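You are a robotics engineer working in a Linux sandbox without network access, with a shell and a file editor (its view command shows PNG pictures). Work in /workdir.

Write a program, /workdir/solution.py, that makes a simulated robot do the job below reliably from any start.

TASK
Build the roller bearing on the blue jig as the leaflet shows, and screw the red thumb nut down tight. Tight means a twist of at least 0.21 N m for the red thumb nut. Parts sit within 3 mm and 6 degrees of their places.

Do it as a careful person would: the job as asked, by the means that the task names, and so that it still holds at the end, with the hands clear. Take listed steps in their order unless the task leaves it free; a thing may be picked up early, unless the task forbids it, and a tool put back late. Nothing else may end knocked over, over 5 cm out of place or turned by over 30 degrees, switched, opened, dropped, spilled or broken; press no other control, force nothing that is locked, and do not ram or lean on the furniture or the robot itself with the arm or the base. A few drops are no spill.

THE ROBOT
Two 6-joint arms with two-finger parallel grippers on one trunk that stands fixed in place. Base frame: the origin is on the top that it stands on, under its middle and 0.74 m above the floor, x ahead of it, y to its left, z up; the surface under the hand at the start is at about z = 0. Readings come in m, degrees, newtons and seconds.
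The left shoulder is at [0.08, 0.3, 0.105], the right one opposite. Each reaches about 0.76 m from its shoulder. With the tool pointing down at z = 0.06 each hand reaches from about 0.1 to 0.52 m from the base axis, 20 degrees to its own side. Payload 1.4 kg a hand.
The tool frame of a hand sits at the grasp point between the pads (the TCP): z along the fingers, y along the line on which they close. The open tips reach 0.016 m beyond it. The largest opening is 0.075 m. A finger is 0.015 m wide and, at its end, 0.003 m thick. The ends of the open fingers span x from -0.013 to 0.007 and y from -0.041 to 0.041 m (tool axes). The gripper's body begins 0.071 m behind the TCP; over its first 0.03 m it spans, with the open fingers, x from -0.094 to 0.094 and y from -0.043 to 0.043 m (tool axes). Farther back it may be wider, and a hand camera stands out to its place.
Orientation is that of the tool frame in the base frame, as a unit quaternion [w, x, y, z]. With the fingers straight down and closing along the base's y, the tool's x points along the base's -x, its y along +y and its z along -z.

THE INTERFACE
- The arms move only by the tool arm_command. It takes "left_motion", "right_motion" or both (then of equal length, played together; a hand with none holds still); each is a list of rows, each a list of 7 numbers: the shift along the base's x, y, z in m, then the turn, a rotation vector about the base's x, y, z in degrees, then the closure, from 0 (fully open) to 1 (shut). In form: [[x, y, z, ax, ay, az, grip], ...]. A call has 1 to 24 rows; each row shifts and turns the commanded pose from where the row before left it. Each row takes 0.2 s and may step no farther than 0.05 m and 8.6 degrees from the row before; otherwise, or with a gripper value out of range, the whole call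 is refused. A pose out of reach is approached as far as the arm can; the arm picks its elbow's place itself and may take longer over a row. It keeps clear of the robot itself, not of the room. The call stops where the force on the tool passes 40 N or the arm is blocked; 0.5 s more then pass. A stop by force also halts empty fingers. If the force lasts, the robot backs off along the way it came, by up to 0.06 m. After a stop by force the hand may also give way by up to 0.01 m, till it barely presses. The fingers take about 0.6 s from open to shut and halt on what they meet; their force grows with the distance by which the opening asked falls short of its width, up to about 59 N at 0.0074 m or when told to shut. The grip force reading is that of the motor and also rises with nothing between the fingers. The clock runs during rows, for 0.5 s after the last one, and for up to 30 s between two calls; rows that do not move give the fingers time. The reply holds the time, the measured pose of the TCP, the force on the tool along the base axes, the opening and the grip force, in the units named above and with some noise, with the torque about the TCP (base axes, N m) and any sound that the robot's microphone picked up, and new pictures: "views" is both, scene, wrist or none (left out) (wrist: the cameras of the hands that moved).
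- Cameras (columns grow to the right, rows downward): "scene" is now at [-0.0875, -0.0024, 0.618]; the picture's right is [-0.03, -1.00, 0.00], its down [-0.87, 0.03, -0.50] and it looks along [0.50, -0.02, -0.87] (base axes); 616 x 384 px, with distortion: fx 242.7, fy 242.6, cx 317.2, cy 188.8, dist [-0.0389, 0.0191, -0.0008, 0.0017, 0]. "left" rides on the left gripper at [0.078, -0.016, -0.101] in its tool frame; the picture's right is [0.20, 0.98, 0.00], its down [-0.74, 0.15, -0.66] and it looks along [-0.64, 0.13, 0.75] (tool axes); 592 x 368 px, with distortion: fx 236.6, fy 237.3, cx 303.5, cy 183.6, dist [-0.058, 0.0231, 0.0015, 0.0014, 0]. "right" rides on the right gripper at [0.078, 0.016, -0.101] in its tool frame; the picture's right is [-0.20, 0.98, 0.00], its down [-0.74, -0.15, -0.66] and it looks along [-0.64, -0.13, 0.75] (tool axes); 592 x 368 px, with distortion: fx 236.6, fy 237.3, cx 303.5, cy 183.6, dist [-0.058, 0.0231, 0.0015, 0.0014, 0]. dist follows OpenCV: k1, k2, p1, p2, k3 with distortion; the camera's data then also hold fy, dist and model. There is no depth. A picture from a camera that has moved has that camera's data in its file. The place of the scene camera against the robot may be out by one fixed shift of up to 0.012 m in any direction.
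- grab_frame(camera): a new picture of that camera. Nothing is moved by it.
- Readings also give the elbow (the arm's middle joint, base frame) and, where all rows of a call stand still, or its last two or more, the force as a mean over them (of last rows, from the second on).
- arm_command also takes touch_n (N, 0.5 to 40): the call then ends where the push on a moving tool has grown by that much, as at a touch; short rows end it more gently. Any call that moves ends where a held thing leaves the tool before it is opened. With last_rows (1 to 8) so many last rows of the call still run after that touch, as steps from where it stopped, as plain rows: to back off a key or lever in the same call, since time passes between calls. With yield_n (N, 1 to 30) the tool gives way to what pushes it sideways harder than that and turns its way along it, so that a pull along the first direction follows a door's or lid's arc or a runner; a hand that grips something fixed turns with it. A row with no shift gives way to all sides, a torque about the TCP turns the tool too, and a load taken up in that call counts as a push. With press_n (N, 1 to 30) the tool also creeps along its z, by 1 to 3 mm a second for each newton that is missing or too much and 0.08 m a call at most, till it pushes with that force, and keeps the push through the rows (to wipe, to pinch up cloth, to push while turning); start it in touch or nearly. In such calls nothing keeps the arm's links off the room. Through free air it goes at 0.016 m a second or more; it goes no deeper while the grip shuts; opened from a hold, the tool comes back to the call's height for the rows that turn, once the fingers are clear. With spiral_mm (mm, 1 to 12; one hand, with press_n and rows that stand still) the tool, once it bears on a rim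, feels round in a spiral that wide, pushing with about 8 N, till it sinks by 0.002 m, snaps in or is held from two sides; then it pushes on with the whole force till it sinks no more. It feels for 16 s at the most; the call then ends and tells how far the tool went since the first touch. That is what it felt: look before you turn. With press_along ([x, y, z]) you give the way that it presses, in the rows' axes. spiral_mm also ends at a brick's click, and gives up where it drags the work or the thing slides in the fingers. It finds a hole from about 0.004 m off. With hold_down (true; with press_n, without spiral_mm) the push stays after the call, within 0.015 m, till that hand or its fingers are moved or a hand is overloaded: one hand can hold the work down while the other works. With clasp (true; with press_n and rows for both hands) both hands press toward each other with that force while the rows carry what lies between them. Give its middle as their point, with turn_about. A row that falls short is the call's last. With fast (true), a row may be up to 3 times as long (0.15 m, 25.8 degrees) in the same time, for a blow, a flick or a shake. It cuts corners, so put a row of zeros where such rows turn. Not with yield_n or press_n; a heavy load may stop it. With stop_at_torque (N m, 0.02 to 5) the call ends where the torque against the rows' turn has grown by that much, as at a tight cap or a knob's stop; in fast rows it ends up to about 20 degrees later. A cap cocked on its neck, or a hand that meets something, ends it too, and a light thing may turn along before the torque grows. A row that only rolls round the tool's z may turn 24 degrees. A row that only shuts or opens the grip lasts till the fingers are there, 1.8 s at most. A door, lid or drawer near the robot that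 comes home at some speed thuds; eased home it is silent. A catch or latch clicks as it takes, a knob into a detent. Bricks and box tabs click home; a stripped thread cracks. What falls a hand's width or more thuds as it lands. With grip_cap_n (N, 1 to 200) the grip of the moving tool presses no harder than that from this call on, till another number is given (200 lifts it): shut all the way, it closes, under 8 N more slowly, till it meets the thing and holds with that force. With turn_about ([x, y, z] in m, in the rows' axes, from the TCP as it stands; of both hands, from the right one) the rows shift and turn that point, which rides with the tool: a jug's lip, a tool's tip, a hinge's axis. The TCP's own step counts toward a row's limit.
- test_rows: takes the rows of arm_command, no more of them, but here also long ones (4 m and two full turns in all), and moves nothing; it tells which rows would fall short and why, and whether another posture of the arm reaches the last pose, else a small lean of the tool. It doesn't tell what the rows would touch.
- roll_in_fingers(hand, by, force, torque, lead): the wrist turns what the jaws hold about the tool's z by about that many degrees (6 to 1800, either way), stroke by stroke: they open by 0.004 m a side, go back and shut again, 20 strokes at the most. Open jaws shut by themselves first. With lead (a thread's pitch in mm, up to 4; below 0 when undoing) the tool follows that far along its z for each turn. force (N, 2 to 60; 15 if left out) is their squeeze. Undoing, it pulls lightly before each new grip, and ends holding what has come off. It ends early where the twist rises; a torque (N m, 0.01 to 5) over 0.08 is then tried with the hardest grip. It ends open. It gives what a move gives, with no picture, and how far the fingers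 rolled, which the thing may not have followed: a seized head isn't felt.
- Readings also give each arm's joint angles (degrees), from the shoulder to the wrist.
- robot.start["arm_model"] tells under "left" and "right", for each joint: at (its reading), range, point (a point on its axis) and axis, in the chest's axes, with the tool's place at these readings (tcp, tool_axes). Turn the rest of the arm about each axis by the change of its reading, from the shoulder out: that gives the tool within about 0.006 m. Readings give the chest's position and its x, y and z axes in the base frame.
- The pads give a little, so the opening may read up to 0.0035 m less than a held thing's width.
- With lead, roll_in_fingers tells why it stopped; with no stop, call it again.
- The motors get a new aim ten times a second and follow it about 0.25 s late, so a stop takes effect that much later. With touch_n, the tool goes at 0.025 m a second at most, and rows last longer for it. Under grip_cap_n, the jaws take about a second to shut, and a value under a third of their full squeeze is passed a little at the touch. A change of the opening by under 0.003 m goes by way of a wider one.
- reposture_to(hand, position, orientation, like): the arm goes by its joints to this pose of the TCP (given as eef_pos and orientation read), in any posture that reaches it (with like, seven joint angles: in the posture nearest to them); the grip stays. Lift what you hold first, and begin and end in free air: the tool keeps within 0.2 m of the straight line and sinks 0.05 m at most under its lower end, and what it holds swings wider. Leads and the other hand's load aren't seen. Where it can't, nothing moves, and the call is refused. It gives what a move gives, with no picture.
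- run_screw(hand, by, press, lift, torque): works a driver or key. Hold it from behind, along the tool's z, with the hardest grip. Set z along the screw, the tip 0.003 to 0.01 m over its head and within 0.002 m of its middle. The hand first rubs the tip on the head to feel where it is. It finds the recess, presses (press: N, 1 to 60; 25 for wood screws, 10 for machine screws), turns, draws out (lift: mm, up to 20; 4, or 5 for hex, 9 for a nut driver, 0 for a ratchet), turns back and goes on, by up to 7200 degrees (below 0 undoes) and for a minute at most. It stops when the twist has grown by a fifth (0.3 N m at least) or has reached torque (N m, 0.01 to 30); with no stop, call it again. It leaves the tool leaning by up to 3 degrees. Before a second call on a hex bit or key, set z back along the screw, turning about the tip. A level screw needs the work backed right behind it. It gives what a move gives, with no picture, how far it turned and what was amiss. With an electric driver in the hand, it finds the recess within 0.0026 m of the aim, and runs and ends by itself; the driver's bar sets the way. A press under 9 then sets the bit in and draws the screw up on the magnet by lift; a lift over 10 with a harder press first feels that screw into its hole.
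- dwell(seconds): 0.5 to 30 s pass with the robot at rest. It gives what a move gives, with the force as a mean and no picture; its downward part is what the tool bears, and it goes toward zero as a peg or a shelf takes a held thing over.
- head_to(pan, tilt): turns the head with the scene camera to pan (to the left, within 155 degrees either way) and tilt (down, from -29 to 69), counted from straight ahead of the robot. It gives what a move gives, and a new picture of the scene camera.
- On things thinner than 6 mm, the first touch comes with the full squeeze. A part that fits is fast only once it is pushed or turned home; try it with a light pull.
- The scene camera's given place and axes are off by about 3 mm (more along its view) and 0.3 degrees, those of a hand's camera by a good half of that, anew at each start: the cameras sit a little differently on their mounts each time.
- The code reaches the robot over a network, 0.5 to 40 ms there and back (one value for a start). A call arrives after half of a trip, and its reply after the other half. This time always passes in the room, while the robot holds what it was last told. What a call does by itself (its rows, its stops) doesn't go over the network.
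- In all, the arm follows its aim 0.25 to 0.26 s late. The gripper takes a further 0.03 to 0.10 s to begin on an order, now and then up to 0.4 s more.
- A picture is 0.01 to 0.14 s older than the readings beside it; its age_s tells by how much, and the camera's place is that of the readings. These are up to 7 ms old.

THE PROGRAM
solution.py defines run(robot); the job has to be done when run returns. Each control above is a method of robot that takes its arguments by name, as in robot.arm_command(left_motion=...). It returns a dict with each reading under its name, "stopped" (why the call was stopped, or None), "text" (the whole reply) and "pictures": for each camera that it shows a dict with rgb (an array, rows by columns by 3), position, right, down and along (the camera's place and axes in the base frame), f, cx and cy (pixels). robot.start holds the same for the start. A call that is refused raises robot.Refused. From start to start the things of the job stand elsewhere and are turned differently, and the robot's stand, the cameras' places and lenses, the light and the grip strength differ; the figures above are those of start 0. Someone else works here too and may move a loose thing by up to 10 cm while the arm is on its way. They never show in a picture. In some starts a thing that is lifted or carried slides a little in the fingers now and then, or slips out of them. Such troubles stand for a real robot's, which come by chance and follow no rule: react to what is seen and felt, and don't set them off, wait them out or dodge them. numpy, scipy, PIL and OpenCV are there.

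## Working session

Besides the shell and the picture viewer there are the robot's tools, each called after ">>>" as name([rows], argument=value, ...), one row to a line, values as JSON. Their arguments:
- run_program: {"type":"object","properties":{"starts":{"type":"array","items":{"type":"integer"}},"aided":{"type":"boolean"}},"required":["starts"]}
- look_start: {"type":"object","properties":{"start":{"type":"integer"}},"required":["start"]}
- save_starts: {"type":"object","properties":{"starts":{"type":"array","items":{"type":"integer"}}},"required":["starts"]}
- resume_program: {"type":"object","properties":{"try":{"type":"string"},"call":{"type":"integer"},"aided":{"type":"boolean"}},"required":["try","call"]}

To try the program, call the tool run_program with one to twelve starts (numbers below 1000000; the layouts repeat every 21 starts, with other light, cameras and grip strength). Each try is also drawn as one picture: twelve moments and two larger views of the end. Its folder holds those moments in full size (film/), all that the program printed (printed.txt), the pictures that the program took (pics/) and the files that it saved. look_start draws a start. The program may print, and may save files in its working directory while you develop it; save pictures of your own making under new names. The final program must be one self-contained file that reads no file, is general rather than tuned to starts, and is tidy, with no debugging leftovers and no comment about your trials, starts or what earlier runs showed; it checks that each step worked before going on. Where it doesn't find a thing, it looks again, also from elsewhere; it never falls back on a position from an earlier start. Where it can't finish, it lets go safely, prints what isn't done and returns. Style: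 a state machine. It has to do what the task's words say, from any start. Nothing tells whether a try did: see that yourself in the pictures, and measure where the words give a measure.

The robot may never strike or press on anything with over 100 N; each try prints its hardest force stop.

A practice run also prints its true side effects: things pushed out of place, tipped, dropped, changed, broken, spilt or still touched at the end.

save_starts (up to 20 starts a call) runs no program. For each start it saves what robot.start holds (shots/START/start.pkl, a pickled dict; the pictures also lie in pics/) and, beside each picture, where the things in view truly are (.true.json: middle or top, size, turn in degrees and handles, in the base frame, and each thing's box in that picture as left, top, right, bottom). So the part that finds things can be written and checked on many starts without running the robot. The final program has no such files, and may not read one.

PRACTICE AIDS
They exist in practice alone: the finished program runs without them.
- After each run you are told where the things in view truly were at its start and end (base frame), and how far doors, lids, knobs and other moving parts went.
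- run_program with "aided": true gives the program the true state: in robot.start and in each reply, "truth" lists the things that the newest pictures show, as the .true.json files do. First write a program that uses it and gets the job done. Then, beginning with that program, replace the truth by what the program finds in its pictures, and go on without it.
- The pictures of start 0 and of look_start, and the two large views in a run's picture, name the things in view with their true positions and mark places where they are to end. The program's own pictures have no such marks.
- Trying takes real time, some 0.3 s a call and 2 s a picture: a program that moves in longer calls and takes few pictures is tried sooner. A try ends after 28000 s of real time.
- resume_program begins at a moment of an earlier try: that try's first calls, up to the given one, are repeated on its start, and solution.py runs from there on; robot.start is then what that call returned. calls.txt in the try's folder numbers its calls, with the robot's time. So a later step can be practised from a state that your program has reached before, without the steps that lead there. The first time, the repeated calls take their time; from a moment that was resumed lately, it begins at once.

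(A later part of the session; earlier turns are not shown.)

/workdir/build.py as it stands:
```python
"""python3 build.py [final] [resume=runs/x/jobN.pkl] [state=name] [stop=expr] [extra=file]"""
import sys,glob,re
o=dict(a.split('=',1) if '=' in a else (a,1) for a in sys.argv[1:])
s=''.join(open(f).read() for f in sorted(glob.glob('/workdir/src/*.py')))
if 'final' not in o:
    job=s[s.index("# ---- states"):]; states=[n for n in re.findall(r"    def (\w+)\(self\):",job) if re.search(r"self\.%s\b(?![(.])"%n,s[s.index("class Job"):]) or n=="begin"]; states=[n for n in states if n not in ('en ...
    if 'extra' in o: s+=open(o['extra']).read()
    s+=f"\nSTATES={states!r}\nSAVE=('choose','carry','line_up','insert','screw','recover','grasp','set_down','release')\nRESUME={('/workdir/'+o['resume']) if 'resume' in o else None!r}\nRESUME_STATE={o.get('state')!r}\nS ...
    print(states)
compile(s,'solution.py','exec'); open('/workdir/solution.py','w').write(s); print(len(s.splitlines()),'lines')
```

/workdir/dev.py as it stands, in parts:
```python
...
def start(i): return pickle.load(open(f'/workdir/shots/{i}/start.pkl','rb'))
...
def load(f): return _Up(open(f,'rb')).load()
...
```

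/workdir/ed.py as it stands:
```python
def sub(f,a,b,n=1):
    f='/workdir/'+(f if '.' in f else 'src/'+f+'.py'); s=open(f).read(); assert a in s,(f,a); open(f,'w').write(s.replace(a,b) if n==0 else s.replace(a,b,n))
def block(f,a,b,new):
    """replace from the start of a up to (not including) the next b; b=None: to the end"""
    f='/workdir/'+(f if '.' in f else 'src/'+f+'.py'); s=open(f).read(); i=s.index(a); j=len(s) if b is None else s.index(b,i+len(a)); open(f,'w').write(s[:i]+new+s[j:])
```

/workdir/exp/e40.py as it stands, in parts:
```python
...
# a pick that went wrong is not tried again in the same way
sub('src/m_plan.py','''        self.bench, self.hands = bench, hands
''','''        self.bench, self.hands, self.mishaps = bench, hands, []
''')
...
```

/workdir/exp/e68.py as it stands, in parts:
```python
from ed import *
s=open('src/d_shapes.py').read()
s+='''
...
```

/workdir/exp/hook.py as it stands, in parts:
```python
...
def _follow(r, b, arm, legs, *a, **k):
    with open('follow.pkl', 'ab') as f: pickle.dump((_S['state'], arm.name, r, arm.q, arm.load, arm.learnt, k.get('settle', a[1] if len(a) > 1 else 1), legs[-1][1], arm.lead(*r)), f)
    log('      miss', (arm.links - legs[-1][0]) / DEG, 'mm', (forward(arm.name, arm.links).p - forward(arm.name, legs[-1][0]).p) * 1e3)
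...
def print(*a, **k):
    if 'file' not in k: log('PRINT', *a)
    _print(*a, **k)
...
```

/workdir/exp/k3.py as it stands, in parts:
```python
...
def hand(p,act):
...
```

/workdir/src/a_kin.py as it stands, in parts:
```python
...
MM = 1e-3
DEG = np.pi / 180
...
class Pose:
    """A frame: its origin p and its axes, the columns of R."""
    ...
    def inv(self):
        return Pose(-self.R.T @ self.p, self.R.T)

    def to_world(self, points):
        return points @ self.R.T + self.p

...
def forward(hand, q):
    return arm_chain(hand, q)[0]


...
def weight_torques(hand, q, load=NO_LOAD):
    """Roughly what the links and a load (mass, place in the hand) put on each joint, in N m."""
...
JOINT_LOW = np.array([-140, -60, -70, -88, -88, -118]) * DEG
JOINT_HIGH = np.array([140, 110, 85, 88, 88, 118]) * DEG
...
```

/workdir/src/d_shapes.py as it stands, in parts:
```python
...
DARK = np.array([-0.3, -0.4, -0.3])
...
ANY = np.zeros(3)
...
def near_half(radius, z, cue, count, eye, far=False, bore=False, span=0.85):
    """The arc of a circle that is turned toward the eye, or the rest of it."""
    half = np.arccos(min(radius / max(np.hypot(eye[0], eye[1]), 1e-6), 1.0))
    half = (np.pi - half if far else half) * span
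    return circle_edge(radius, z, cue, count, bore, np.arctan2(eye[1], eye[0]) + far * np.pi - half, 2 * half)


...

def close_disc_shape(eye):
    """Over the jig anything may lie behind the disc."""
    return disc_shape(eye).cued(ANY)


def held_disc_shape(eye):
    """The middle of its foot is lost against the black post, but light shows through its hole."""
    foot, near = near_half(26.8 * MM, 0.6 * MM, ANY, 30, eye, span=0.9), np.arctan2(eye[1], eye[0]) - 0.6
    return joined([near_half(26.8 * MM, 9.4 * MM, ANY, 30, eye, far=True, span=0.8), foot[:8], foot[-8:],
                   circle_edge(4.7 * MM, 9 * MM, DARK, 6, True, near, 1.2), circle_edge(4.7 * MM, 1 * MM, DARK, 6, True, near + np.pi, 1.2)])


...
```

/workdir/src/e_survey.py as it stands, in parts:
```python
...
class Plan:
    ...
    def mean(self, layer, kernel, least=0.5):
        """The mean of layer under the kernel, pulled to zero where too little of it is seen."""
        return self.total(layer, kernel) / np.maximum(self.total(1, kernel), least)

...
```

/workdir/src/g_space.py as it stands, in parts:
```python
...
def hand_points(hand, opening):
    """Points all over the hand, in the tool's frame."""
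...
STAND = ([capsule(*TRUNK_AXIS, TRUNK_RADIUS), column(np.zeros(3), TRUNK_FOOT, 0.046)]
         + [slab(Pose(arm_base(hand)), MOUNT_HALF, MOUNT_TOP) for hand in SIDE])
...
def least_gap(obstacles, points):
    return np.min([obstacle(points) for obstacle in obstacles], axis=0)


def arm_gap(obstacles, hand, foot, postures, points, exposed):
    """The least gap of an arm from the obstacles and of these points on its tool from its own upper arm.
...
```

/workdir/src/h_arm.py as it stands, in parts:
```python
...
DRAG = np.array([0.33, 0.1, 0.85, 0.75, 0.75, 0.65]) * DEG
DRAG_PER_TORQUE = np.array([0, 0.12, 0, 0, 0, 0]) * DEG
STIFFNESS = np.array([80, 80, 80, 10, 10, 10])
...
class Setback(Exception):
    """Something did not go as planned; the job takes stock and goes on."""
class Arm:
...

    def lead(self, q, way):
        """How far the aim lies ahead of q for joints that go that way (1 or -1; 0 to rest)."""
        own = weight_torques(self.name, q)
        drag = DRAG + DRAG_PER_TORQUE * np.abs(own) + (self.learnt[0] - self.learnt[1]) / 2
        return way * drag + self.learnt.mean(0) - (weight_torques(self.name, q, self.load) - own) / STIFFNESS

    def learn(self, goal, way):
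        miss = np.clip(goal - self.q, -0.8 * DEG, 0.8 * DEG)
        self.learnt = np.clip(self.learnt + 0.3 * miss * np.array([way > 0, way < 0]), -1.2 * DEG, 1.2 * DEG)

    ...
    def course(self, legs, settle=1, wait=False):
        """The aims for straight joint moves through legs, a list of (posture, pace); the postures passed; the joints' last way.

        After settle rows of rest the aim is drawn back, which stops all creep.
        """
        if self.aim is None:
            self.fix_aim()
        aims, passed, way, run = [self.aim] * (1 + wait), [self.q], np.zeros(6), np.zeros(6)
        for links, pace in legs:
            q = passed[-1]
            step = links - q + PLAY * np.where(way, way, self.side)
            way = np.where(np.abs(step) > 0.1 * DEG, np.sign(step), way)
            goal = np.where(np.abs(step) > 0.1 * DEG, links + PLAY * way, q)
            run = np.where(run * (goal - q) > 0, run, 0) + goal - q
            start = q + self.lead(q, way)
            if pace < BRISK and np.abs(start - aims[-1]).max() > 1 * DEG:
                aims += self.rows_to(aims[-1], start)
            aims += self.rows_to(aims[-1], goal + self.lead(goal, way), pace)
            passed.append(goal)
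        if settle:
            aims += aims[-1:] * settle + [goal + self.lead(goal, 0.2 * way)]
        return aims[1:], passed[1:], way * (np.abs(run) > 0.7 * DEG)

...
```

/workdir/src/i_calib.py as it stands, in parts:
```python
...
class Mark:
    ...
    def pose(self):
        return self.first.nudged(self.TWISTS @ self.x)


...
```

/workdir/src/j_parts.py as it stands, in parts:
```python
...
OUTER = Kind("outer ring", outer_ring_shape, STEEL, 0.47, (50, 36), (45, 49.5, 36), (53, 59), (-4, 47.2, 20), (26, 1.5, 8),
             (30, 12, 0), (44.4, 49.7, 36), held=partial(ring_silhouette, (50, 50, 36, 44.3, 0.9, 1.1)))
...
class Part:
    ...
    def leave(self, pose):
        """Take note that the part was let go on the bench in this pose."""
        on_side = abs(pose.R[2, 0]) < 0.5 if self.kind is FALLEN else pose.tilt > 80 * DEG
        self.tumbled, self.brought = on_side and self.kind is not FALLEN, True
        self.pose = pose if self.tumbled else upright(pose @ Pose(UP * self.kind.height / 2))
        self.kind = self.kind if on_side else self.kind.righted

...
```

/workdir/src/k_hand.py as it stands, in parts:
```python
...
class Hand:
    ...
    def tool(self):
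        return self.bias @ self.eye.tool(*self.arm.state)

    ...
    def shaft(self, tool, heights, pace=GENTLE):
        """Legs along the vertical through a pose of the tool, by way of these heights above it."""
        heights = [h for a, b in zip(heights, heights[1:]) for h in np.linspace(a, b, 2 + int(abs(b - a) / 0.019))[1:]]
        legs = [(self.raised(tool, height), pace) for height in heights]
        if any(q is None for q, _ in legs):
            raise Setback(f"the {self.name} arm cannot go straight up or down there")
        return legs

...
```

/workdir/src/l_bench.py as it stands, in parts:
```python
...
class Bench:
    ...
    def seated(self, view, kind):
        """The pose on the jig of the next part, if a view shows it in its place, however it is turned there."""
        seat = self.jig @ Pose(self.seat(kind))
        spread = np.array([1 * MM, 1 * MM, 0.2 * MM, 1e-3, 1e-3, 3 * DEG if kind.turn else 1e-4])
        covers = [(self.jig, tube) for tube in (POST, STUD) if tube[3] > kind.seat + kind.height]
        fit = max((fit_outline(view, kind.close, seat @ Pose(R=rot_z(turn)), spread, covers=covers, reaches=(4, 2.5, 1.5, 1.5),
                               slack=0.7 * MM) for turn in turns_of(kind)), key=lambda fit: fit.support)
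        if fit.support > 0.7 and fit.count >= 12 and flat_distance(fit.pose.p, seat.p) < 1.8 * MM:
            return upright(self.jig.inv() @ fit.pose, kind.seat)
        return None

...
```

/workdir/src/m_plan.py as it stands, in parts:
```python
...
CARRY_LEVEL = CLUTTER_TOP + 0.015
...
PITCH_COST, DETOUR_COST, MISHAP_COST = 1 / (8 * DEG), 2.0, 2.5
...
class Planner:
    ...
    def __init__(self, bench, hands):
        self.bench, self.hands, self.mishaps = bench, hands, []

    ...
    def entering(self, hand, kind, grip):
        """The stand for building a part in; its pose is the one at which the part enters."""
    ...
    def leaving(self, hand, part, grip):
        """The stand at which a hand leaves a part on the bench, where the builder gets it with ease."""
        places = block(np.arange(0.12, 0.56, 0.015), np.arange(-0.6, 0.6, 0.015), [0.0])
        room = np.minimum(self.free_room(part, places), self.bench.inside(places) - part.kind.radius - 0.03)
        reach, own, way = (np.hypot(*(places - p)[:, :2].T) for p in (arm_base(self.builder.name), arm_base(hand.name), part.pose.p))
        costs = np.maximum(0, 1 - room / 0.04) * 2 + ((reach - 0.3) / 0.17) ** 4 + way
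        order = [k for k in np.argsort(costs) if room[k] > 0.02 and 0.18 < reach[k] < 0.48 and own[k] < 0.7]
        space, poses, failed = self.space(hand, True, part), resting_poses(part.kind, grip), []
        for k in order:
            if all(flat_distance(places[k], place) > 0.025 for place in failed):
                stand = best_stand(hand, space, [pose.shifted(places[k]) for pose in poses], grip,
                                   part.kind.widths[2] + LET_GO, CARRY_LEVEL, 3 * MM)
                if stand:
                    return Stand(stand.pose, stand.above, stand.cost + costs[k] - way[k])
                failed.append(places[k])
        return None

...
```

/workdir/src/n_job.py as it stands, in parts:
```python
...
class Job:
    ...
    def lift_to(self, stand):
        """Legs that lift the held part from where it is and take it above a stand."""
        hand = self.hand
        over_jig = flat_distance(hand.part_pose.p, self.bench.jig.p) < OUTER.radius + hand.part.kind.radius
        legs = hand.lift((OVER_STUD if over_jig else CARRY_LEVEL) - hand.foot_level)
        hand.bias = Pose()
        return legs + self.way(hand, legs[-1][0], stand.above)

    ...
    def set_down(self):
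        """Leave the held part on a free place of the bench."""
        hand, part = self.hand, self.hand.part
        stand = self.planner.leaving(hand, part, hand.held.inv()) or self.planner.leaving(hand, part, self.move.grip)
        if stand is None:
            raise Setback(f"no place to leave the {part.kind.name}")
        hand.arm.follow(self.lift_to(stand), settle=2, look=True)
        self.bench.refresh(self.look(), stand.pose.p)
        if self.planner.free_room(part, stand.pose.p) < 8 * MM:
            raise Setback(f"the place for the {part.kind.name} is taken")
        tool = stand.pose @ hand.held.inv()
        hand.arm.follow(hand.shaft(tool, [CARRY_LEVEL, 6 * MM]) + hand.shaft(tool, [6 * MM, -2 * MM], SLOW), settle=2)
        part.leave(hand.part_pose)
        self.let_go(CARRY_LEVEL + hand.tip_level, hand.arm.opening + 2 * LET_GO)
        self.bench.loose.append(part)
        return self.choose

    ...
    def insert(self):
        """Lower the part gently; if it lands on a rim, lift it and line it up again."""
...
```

```bash
cd /workdir && awk -F'[][]' '($2+0>=128 && $2+0<=141) || ($2+0>=238 && $2+0<=246)' runs/043_start10/trace.txt | grep -v "fit sight\|look bias\|   built\|fit measure_held\|left 3 p\|right 3 p" | cut -c1-200; cat src/f_body.py; sed -n 1,137p src/g_space.py | grep -n "STAND\|TRUNK" 
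```

```text
[128  368.0]     reposture_to left 0 p [331.6 309.   92.2] w 75.4 F [-0.7, -0.5, -0.1] T -0.03 4.6s
[129  372.7]     arm_command left 21 p [302.1 268.8 117.7] w 25.5 F [-1.6, -0.6, 0.8] T -0.03 4.6s
[129  372.7]       miss [-0.11 -0.04  0.39 -0.4   0.2   0.08] mm [-0.39  0.08 -1.75]
[129  372.7]       fit fit_tumbled filled_cage sup 0.91 n 143 d [-0.64 -0.13 -0.41] [ 0.1   0.11 -0.86]
[129  372.7]    KNOWN [('outer ring', True, array([331., 233.,  46.]), 20, 0.91)] true [(array([331., 232.,  45.]), 20)]
[129  372.7] == grasp 14
[130  375.8]     arm_command left 12 p [300.7 268.7  64.9] w 25.5 F [0.3, 0.2, 0.0] T 0.0 2.4s
[130  375.8]       miss [-0.01  0.09  0.11 -0.15  0.28  0.01] mm [-0.26  0.72 -1.14]
[130  375.8]       swung [-0.3   0.04 -0.22] part-goal [-0.28  0.61 -1.5 ] q [  5.71  20.1   12.49  76.8  -11.61 -30.11]
[133  379.1]       trim miss [ 0.21 -0.11  0.22]
[134  380.0]     arm_command left 1 p [301.3 268.1  65.8] w 6.0 F [-0.9, 0.1, 3.4] T -0.04 2.1s
[134  380.0]       held True [ -3.97 -47.9   36.65] [ -0.04  -0.   -57.3 ] vs plan [ 0.01 -0.7   0.15]
[134  380.0] == carry 14
[135  381.5]     arm_command left 17 p [299.7 267.4 107.6] w 6.2 F [0.5, 0.4, -3.6] T 0.01 3.1s
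[135  381.5] PRINT Setback: the left arm stopped: left hand out of reach, approached as far as the arm can
[135  381.5] == recover 14
[135  381.5] == set_down 14
[136  382.3]     reposture_to left 0 p [297.3 267.   85.1] w 6.2 F [-0.2, 0.4, -4.2] T 0.01 1.3s
[137  383.5]     arm_command left 13 p [297.3 267.4 113.4] w 6.2 F [0.9, -0.5, -5.3] T 0.0 2.6s
[137  383.5] PRINT Setback: the left arm stopped: left hand out of reach, approached as far as the arm can
[137  383.5] == recover 14
[137  383.5] == set_down 14
[138  384.3]     reposture_to left 0 p [299.9 269.6  72.3] w 6.5 F [0.7, -0.7, -2.5] T -0.04 1.3s
[139  385.8]     arm_command left 12 p [294.6 267.6 127.1] w 6.1 F [-0.5, -0.8, -5.9] T -0.01 3.3s
[139  385.8] PRINT Setback: the left arm stopped: left hand out of reach, approached as far as the arm can
[139  385.8] == recover 14
[139  385.8] == set_down 14
[140  386.7]     reposture_to left 0 p [297.3 268.3 108.9] w 6.1 F [0.1, 0.7, -4.5] T 0.01 1.1s
[141  389.2]     arm_command left 10 p [274.1 424.2  92.6] w 5.7 F [1.8, 0.9, -3.7] T 0.01 3.8s
[141  389.2]       miss [ 0.09  0.02 -0.24  0.51  0.04 -0.19] mm [-1.05 -0.14  1.22]
[238  607.5]     arm_command right 15 p [305.1 120.5  69.6] w 50.0 F [0.8, 1.0, 0.0] T -0.05 3.7s
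[238  607.5]       miss [ 0.07  0.68 -0.55  0.74  0.04  0.5 ] mm [-1.03  0.47 -3.78]
[238  607.5]       fit fit_tumbled tumbled_nut_shape sup 0.84 n 52 d [-3.09 -0.88  0.19] [-0.17 -0.15  0.  ]
[238  607.5]    KNOWN [('overturned thumb nut', True, array([306., 127.,   8.]), 180, 0.89)] true []
[238  607.5] == grasp 17
[239  610.2]     arm_command right 10 p [296.2 131.9  31.1] w 50.0 F [-0.5, 1.1, 0.3] T 0.01 2.2s
[239  610.2]       miss [ 0.08 -0.01 -0.23  0.6  -0.22 -0.08] mm [-0.3  -0.53 -0.1 ]
[239  610.2]       swung [ 0.05 -0.33 -0.3 ] part-goal [-1.28 -0.49 -0.55] q [62.51 21.75 25.12 -9.19 -4.82  4.96]
[240  611.3]       trim miss [-0.01  0.1   0.3 ]
[241  612.2]     arm_command right 1 p [297.  132.5  31.5] w 30.8 F [0.8, 0.1, -0.5] T 0.0 2.0s
[241  612.2]       held False [-3.83  0.    7.69] [43.73  0.02 37.03] vs plan [ 0.03  0.   -0.08]
[241  612.2] == set_down 17
[242  617.7]     arm_command right 24 p [161.4  61.9  79.5] w 30.8 F [0.2, -2.6, -0.8] T 0.0 7.1s
[242  617.7]       miss [ 0.04  0.19  0.28 -0.19  0.38  0.36] mm [-1.13 -1.06 -2.98]
[243  619.9]     arm_command right 12 p [162.4  63.3  46.5] w 30.8 F [-1.1, 3.1, 9.6] T 0.11 2.6s
[243  619.9] PRINT Setback: the right arm stopped: right hand out of reach, approached as far as the arm can
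[243  619.9] == recover 17
[243  619.9] == set_down 17
[244  620.8]     reposture_to right 0 p [162.3  59.2  53.9] w 30.8 F [0.5, -0.8, -1.9] T 0.04 1.3s
[245  622.7]     arm_command right 7 p [160.2  79.4  81.6] w 30.8 F [1.2, -0.3, -0.4] T 0.02 3.3s
[245  622.7]       miss [-0.01  0.2  -0.2   0.08  0.56 -0.06] mm [-1.04 -0.03 -1.72]
[246  624.5]     arm_command right 10 p [163.3  74.8  45. ] w 30.8 F [-1.1, -0.1, 5.9] T -0.04 2.0s
[246  624.5] PRINT Setback: the right arm stopped: right hand out of reach, approached as far as the arm can
[246  624.5] == recover 17
[246  624.5] == set_down 17


# --------------------------------------------------------------------------
# The robot's own body
# --------------------------------------------------------------------------

TRUNK_FOOT, TRUNK_RADIUS = 0.054, 0.026
TRUNK_AXIS = np.array([(0.005, 0.0, 0.08), (-0.13, 0.0, 0.45)])
MOUNT_HALF, MOUNT_TOP = np.array([0.035, 0.101]), 0.058   # the block that each arm stands on
CAMERA_BLOCK = block((0.05, 0.1), (-0.035, 0.035), (-0.135, -0.085))
SPHERE = unit(np.array([(a, b, c) for a in (-1, 0, 1) for b in (-1, 0, 1) for c in (-1, 0, 1) if a or b or c], float))


def arm_capsules(hand, q):
    """The links from the bench to the hand as (end, end, radius)."""
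    tool, (shoulder, elbow, wrist, swivel) = arm_chain(hand, q)
    along = (elbow - shoulder) / UPPER_ARM
    bulge = rot_z(q[0]) @ rot_y(q[1] + q[2]) @ (UP * FOREARM[2])
    return [(shoulder - along * 0.012, shoulder + along * 0.044, 0.041), (shoulder, elbow, 0.033), (elbow, elbow + bulge, 0.056),
            (elbow + bulge, wrist, 0.04), (wrist, swivel, 0.046), (swivel, swivel + tool.R[:, 2] * 0.06, 0.04)]


def hide_hand(view, tool, opening, margin=2):
    for corners in finger_blocks(opening) + [HAND_BODY]:
        view.hide(tool.to_world(corners), margin)


def hide_arm(view, hand, q, opening):
    for a, b, radius in arm_capsules(hand, q):
        view.hide(np.vstack([end + SPHERE * max(radius, 0.043) for end in (a, b)]), 1)
    tool = forward(hand, q)
    hide_hand(view, tool, opening, 4)
    view.hide(tool.to_world(np.vstack([CAMERA_BLOCK, HAND_BODY[HAND_BODY[:, 2] < -0.1]])))


def hide_stand(view):
    """The trunk, and the plates on which the arms stand."""
    view.hide(SPHERE * [0.062, 0.062, 0.02] + UP * 0.02)
    view.hide(np.vstack([SPHERE * 0.03 + end for end in TRUNK_AXIS]))
    for hand in SIDE:
        foot = arm_base(hand) * [1, 1, 0]
        view.hide(block((-0.04, 0.04), (-0.103, 0.103), (0, 0.005)) + foot, 1)
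        view.hide(np.vstack([SPHERE * [0.05, 0.05, 0.02] + foot + UP * level for level in (0.02, 0.1)]), 1)
50:STAND = ([capsule(*TRUNK_AXIS, TRUNK_RADIUS), column(np.zeros(3), TRUNK_FOOT, 0.046)]
86:        self.things, self.body = [lambda p: p[..., 2] - floor] + things + STAND, list(STAND)
```

```bash
cd /workdir && grep -n "LIMIT\|def joint_room" -A3 src/a_kin.py | head -30; ls runs/043_start10/job* | tr '\n' ' ' | sed 's/runs.043_start10.//g'; sed -n 48,137p src/g_space.py; grep -n "^13[3-9]\|^24[2-3]" runs/043_start10/calls.txt | cut -c1-300
```

```text
207:def joint_room(q):
208-    """How far the nearest joint is from its end; below zero past it."""
209-    return -1.0 if q is None else float(np.minimum(q - JOINT_LOW, JOINT_HIGH - q).min())
job015.pkl job017.pkl job021.pkl job023.pkl job027.pkl job031.pkl job033.pkl job034.pkl job035.pkl job036.pkl job037.pkl job038.pkl job039.pkl job041.pkl job045.pkl job049.pkl job052.pkl job054.pkl job057.pkl job059.pkl job061.pkl job063.pkl job067.pkl job069.pkl job070.pkl job071.pkl job075.pkl job077.pkl job081.pkl job085.pkl job087.pkl job097.pkl job099.pkl job105.pkl job106.pkl job107.pkl job108.pkl job113.pkl job115.pkl job119.pkl job123.pkl job125.pkl job126.pkl job127.pkl job129.pkl job134.pkl job135.pkl job137.pkl job139.pkl job143.pkl job145.pkl job147.pkl job149.pkl job162.pkl job164.pkl job171.pkl job172.pkl job174.pkl job176.pkl job180.pkl job184.pkl job186.pkl job188.pkl job190.pkl job191.pkl job194.pkl job196.pkl job198.pkl job200.pkl job207.pkl job209.pkl job210.pkl job211.pkl job213.pkl job215.pkl job216.pkl job217.pkl job219.pkl job221.pkl job225.pkl job227.pkl job238.pkl job241.pkl job243.pkl job246.pkl job249.pkl job252.pkl job255.pkl job258.pkl job261.pkl job265.pkl job268.pkl job273.pkl job275.pkl job278.pkl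 job281.pkl job286.pkl job288.pkl job291.pkl job295.pkl job297.pkl job299.pkl job302.pkl job303.pkl job307.pkl 

STAND = ([capsule(*TRUNK_AXIS, TRUNK_RADIUS), column(np.zeros(3), TRUNK_FOOT, 0.046)]
         + [slab(Pose(arm_base(hand)), MOUNT_HALF, MOUNT_TOP) for hand in SIDE])


def arm_obstacles(hand, foot, q):
    tool = forward(hand, q)
    links = arm_capsules(hand, q) + [(*tool.to_world(block((-0.05, 0.05), [0], [-0.1])), 0.07),
                                     (*tool.to_world(np.array([(-0.01, 0, -0.06), (0.0, 0, -0.01)])), 0.045)]
    return [capsule(foot.to_world(a), foot.to_world(b), radius + 4 * MM) for a, b, radius in links]


def least_gap(obstacles, points):
    return np.min([obstacle(points) for obstacle in obstacles], axis=0)


def arm_gap(obstacles, hand, foot, postures, points, exposed):
    """The least gap of an arm from the obstacles and of these points on its tool from its own upper arm.

    Of the points, only the exposed ones count against the obstacles.
    """
    cloud = np.array([forward(hand, q).to_world(points) for q in postures])
    links = [arm_capsules(hand, q) for q in postures]
    a, b, radius = (np.array([[link[k] for link in arm] for arm in links]) for k in range(3))
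    beads = a[:, 2:, None] + (b - a)[:, 2:, None] * np.linspace(0, 1, 4)[:, None]
    own = [capsule_gap(cloud, a[:, k, None], b[:, k, None], radius[0, k]).min() for k in (0, 1)]
    return min(least_gap(obstacles, foot.to_world(cloud[:, exposed])).min(),
               (least_gap(obstacles, foot.to_world(beads)) - radius[:, 2:, None]).min(), *own)


class Space:
    """What an arm must not touch: things as they truly stand, and the robot's body as the robot itself reckons it.

    Each obstacle gives the points' distances from it.
    """

    def __init__(self, floor, things):
        self.things, self.body = [lambda p: p[..., 2] - floor] + things + STAND, list(STAND)

    def add_arm(self, eye, q):
        self.things += arm_obstacles(eye.hand, eye.foot, q + eye.zeros)
        self.body += arm_obstacles(eye.hand, Pose(), q)

    def gap(self, points):
        return least_gap(self.things, points)

    def room(self, eye, postures, points, among_parts=False):
        """The least gap of an arm in these postures; among the parts, the fingers may come close to things."""
        return min(arm_gap(self.things, eye.hand, eye.foot, postures + eye.zeros, points, points[:, 2] < (-0.06 if among_parts else 1)),
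                   arm_gap(self.body, eye.hand, Pose(), postures, points, slice(None)))


def between(a, b, step):
    """Postures from a (left out) to b, no joint turning by more than step at a time."""
    count = max(1, int(np.ceil(np.abs((b - a) / step).max())))
    return [a + (b - a) * k / count for k in range(1, count + 1)]


JOINT_COST = np.array([1.0, 1.0, 0.8, 0.5, 0.5, 0.25])


def find_way(space, eye, start, goal, points, margin=0.012):
    """Postures that lead from start to goal by straight joint moves; None if there are none."""
    margin = min(margin, space.room(eye, [start, goal], points) - 2 * MM)

    def free(a, b):
        postures = between(a, b, 3 * DEG / JOINT_COST)
        return all(space.room(eye, part, points) >= margin for part in (postures[::-4], postures))

    def length(way):
        return sum(np.linalg.norm((b - a) * JOINT_COST) for a, b in zip([start] + way, way))

    def drawn_in(swing, roll):
        for reach, height, pitch in ((0.3, 0.16, 10), (0.36, 0.2, 30), (0.24, 0.15, 0), (0.3, 0.25, 30), (0.4, 0.38, 70)):
            place = arm_base(eye.hand) * [1, 1, 0] + heading(swing) * reach + UP * height
            q = inverse(eye.hand, Pose(place, tool_axes(swing, pitch * DEG)))
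            if joint_room(q) > 0:
                yield np.r_[q[:5], roll]

    if free(start, goal):
        return [goal]
    middle, up = (start + goal) / 2, np.array([0, -1, 0, 0, 0, 0]) * DEG
    ways = [[middle + lift * up, goal] for lift in (5, 10, 20)]
    ways += [[start + lift * up, goal + lift * up, goal] for lift in (10, 20)]
    vias = [via for q in (start, middle, goal) for via in drawn_in(q[0], q[5])]
    ways += [way for via in vias for way in ([via, goal], [via, goal + 15 * up, goal], [start + 15 * up, via, goal])]
    ways += [[a, b, goal] for a, b in zip(drawn_in(start[0], start[5]), drawn_in(goal[0], goal[5]))]
    ways += [[a, b, goal] for a, b in zip(drawn_in(start[0], 0.0), drawn_in(goal[0], 0.0))]
    return next((way for way in sorted(ways, key=length) if all(map(free, [start] + way, way))), None)
133:133 379.1 s arm_command
134:134 380.0 s arm_command
135:135 381.5 s arm_command
136:136 382.3 s reposture_to
137:137 383.5 s arm_command
138:138 384.3 s reposture_to
139:139 385.8 s arm_command
242:242 617.7 s arm_command
243:243 619.9 s arm_command
```

```bash
cd /workdir && grep -n "JOINT_LOW" src/*.py | head -3; cat > exp/q24.py <<'E'
import sys; sys.path.insert(0,'/workdir')
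from dev import *
np.set_printoptions(precision=1)
job,name,n=load('runs/043_start10/job134.pkl'); print(name)
h=job.hand; st=job.planner.entering(h,OUTER,h.held.inv())
legs=job.lift_to(st); aims=h.arm.course(legs,2)[0]
print(h.eye.zeros/DEG)
for q,_ in legs: print('leg',q/DEG)
for a in aims[:9]: print('aim',a/DEG, forward('left',a).p*1e3)
job,name,n=load('runs/043_start10/job241.pkl'); print(name)
h=job.hand; st=job.planner.leaving(h,h.part,h.held.inv()); tool=st.pose@h.held.inv()
legs=h.shaft(tool,[CARRY_LEVEL,6*MM]); print(h.eye.zeros/DEG)
for q,_ in legs: print('leg',q/DEG,forward('right',q).p*1e3,arm_gap(STAND,'right',Pose(),[q],hand_points('right',0.03),slice(None))*1e3, least_gap(STAND,forward('right',q).to_world(hand_points('right',0.03))).min()*1e3)
print(tool.R)
E
python3 exp/q24.py; sed -n 1,47p src/g_space.py | grep -n "def hand_points" -A12
```

```text
src/a_kin.py:203:JOINT_LOW = np.array([-140, -60, -70, -88, -88, -118]) * DEG
src/a_kin.py:209:    return -1.0 if q is None else float(np.minimum(q - JOINT_LOW, JOINT_HIGH - q).min())
carry
[ 0.8  0.5  0.6 -3.9 -0.3 -1.9]
leg [  5.8  18.9  10.   80.2 -12.  -30. ]
leg [  5.8  18.    7.4  83.7 -12.  -30. ]
leg [  6.   16.1   5.6  86.  -12.3 -29.8]
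leg [  6.5  11.8   6.   85.6 -13.3 -29. ]
leg [  6.9   9.1   5.   86.5 -14.  -28.4]
leg [-6.1  9.8  3.8 80.   0.2 -3.5]
aim [  5.8  17.8  11.2  79.8 -14.4 -29.5] [299.1 261.5  85.2]
aim [  5.8  16.7   8.6  83.4 -14.4 -29.5] [298.2 261.4 102. ]
aim [  5.8  15.9   5.9  86.9 -14.4 -29.5] [297.2 261.3 118.4]
aim [  6.5  14.    4.2  89.  -15.6 -28.5] [296.8 261.5 134.9]
aim [  6.5  14.    5.8  87.3 -15.6 -28.5] [296.5 261.5 127.7]
aim [  7.    9.8   6.2  86.3 -16.8 -27.8] [296.8 261.1 141.5]
aim [  7.    9.8   4.6  88.  -16.8 -27.8] [296.7 261.1 148.7]
aim [  7.4   7.1   3.4  88.8 -17.6 -27.4] [296.2 260.8 164.3]
aim [  5.1   7.6   3.2  87.4 -14.7 -23.3] [298.  262.1 157.5]
set_down
[ 0.1  0.1 -0.6  2.5  3.2 -2.7]
leg [ 92.9  45.8 -20.3  86.3 -34.9 -47.5] [163.6  63.   70.9] 30.893649517465946 30.893649517465946
leg [ 92.9  46.8 -18.3  83.3 -34.9 -47.4] [163.2  63.1  54.6] 23.846054851356296 23.846054851356296
leg [ 93.   48.  -16.6  80.4 -34.9 -47.4] [162.8  63.2  38.2] 23.724177745854224 23.724177745854224
[[ 0.7 -0.5  0.6]
 [-0.4 -0.9 -0.3]
 [ 0.6  0.  -0.8]]
10:def hand_points(hand, opening):
11-    """Points all over the hand, in the tool's frame."""
12-    z = np.array([16.5, 11, 6, 0, -6, -12, -20, -30, -41, -52, -60]) * MM
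13-    x0, x1, thick = (np.interp(-z, -FINGER_SECTIONS[:, 0], FINGER_SECTIONS[:, k]) for k in (1, 2, 3))
14-    fingers = [np.c_[x0 + (x1 - x0) * along, s * (opening / 2 + thick * across), z]
15-               for along in (0, 0.33, 0.67, 1) for across in (0, 1) for s in (1, -1)]
16-    body = block(np.linspace(-0.097, 0.0, 5), np.linspace(-0.049, 0.049, 5), (-0.061, -0.1))
17-    camera = np.array([0.085, -0.02 * SIDE[hand], -0.113])
18-    return np.vstack(fingers + [body, camera + SPHERE * 0.017, np.linspace(camera, (-0.02, 0, -0.135), 5)])
19-
20-
21-def capsule_gap(points, a, b, radius):
22-    t = np.clip(((points - a) * (b - a)).sum(-1) / ((b - a) ** 2).sum(-1), 0, 1)
```

```bash
cd /workdir && cat > exp/e69.py <<'E'
from ed import *
block('d_shapes','def close_disc_shape(','def held_disc_shape','''def close_disc_shape(eye):
    """Over the jig anything may lie behind the disc, but only the disc makes the angle ring's rim dark on its inner side."""
    return near_half(27 * MM, 9 * MM, ANY, 26, eye, far=True, span=1) + near_half(27 * MM, 1 * MM, DARK, 32, eye)


''')
sub('l_bench','if fit.support > 0.7 and fit.count >= 12 and flat','if fit.support > 0.74 and fit.count >= 12 and flat')
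sub('h_arm','        return aims[1:], passed[1:], way','        return list(np.clip(aims[1:], JOINT_LOW, JOINT_HIGH)), passed[1:], way')
sub('m_plan','self.bench, self.hands, self.mishaps = bench, hands, []','self.bench, self.hands = bench, hands\n        self.mishaps, self.bad_places = [], []')
sub('m_plan','''((reach - 0.3) / 0.17) ** 4 + way
''','''((reach - 0.3) / 0.17) ** 4 + way
        costs += sum(MISHAP_COST * (np.hypot(*(places - place)[:, :2].T) < 0.07) for place in self.bad_places)
''')
sub('n_job','''            raise Setback(f"no place to leave the {part.kind.name}")
''','''            raise Setback(f"no place to leave the {part.kind.name}")
        self.planner.bad_places.append(stand.pose.p)
''')
sub('n_job','''        part.leave(hand.part_pose)
''','''        self.planner.bad_places.pop()
        part.leave(hand.part_pose)
''')
E
python3 -c "exec(open('exp/e69.py').read())"; python3 exp/t10.py $(ls runs | grep '^04[023]') | grep disc\' ; sed -n 200,206p src/a_kin.py; python3 - <<'E'
import pickle
s=pickle.load(open('/workdir/shots/0/start.pkl','rb'))
m=s['arm_model']['left']
print([ (j['range']) for j in (m['joints'] if 'joints' in m else m)] if isinstance(m,(list,)) or 'joints' in m else m)
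E
```

```text
('clamp disc', 'no') 0.40 -0.62 0.33 0.34 -0.29 0.48 0.57 -0.40 -0.40 0.52 0.24 0.56 -0.55 0.57 -0.36 0.54 -0.24 0.59 0.63 0.34 -0.67 0.36 0.55 -0.22 0.61 0.52
('clamp disc', 'rej') 0.00 -0.28 0.27 0.00
('clamp disc', 'yes') 0.98 1.00 1.00 0.98 0.91 0.97 0.97 0.97 0.95 0.98 0.98 0.88 0.90 0.88 0.86 0.91 0.95 -0.71
    return [float(v) for v in (-s * d[0], d[1], 0, d[2] + 90, d[3], 90 + s * d[4], -s * d[5])]


JOINT_LOW = np.array([-140, -60, -70, -88, -88, -118]) * DEG
JOINT_HIGH = np.array([140, 110, 85, 88, 88, 118]) * DEG


{'at': [0.61, 25.04, 0.0, 76.86, 78.59, 89.4, 0.91], 'range': [[-148.0, 173.0], [-88.0, 118.0], [0.0, 0.0], [2.0, 175.0], [-88.0, 88.0], [2.0, 178.0], [-118.0, 118.0]], 'point': [[0.06, 0.3, -0.0409], [0.08, 0.2998, 0.0], [0.08, 0.2998, 0.0], [0.1917, 0.2986, 0.2392], [0.4438, 0.2959, 0.2474], [0.4827, 0.2955, 0.1731], [0.4429, 0.2955, 0.1381]], 'axis': [[0.0, 0.0, -1.0], [0.0107, 0.9999, 0.0], [0.0, 0.0, 0.0], [0.0107, 0.9999, 0.0], [0.0107, 0.9999, 0.0], [0.9999, -0.0107, -0.0086], [0.0087, 0.0105, 0.9999]], 'slides': [False, False, False, False, False, False, False], 'tcp': [0.3977, 0.2939, 0.0075], 'tool_axes': [[-1.0, -0.0052, 0.0088], [-0.0052, 0.9999, -0.0104], [-0.0087, -0.0105, -0.9999]]}
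```

```bash
cd /workdir && cat > exp/e70.py <<'E'
from ed import *
import re
sub('h_arm','        return list(np.clip(aims[1:], JOINT_LOW, JOINT_HIGH)), passed[1:], way','        return aims[1:], passed[1:], way')
block('h_arm','    def lead(self','    def learn(','''    def aim_for(self, q, way):
        """The aim that brings joints that go that way (1 or -1; 0 to rest) to q."""
        own = weight_torques(self.name, q)
        drag = DRAG + DRAG_PER_TORQUE * np.abs(own) + (self.learnt[0] - self.learnt[1]) / 2
        sag = (weight_torques(self.name, q, self.load) - own) / STIFFNESS
        return np.clip(q + way * drag + self.learnt.mean(0) - sag, JOINT_LOW, JOINT_HIGH)

''')
for f in ('h_arm','n_job'):
    s=open(f'src/{f}.py').read()
    s=re.sub(r'([\w.]+) \+ (self|arm)\.lead\(\1, ',r'\2.aim_for(\1, ',s); open(f'src/{f}.py','w').write(s)
sub('exp/hook.py','arm.lead(*r)','arm.aim_for(*r) - r[0]')
E
python3 -c "exec(open('exp/e70.py').read())"; grep -n "lead(\|aim_for" src/*.py exp/p1.py; python3 build.py; timeout 300 python3 exp/p1.py 3 | tail -5 | cut -c1-300
```

```text
src/h_arm.py:55:    def aim_for(self, q, way):
src/h_arm.py:72:        self.aim = self.aim_for(self.q, 0)
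src/h_arm.py:137:            start = self.aim_for(q, way)
src/h_arm.py:140:            aims += self.rows_to(aims[-1], self.aim_for(goal, way), pace)
src/h_arm.py:143:            aims += aims[-1:] * settle + [self.aim_for(goal, 0.2 * way)]
src/h_arm.py:160:            aim = self.aim_for(goal, way) + way * push
src/h_arm.py:163:            self.send([aim, aim, self.aim_for(goal, 0)])
src/n_job.py:416:            arm.send([arm.aim_for(arm.q, 0)])
['begin', 'survey', 'search', 'choose', 'draw_near', 'approach', 'grasp', 'set_down', 'carry', 'line_up', 'insert', 'screw', 'regrip', 'release', 'inspect', 'press', 'recover', 'finish', 'give_up']
2894 lines
Rr-30 3.2492185886898626 [ 0.12 -0.06  0.  ] [84.4931  6.7231 29.0855 84.0313 -3.2482 -5.6412] [70.2924 25.5305  0.0345 86.6017  5.7917  8.6126]
Rr 0.39025502683219604 [0.3557 0.0569 0.04  ] [75.8182  4.8789 18.1773 66.9437  0.      0.8182] [ 44.9849  40.5432 -40.2014  86.6714   0.2806 104.9922]
Lo 0.0013351750606800316 [0.3237 0.0753 0.042 ] [26.193   6.8825 14.9225 68.195   0.      6.193 ] [-32.3404  24.6244 -16.5079  81.8835   0.      -2.3404]
Lc 0.0014198972603210662 [0.3237 0.0753 0.081 ] [-11.4972  23.2632  -1.862   68.5988   0.      -5.4972] [-40.9511  26.624  -15.3611  78.737    0.       4.0489]
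3 [[0.0, 0.0], [0.0, 0.0]] S6,6 Li Lc Lr Lr Lr Lr Lr Lr Lr-10 Rr Rr> Rr> Rr> Lr Lr Lr Rr-30> Rr Lo (a0) Lc (t[31]0) 15s
```

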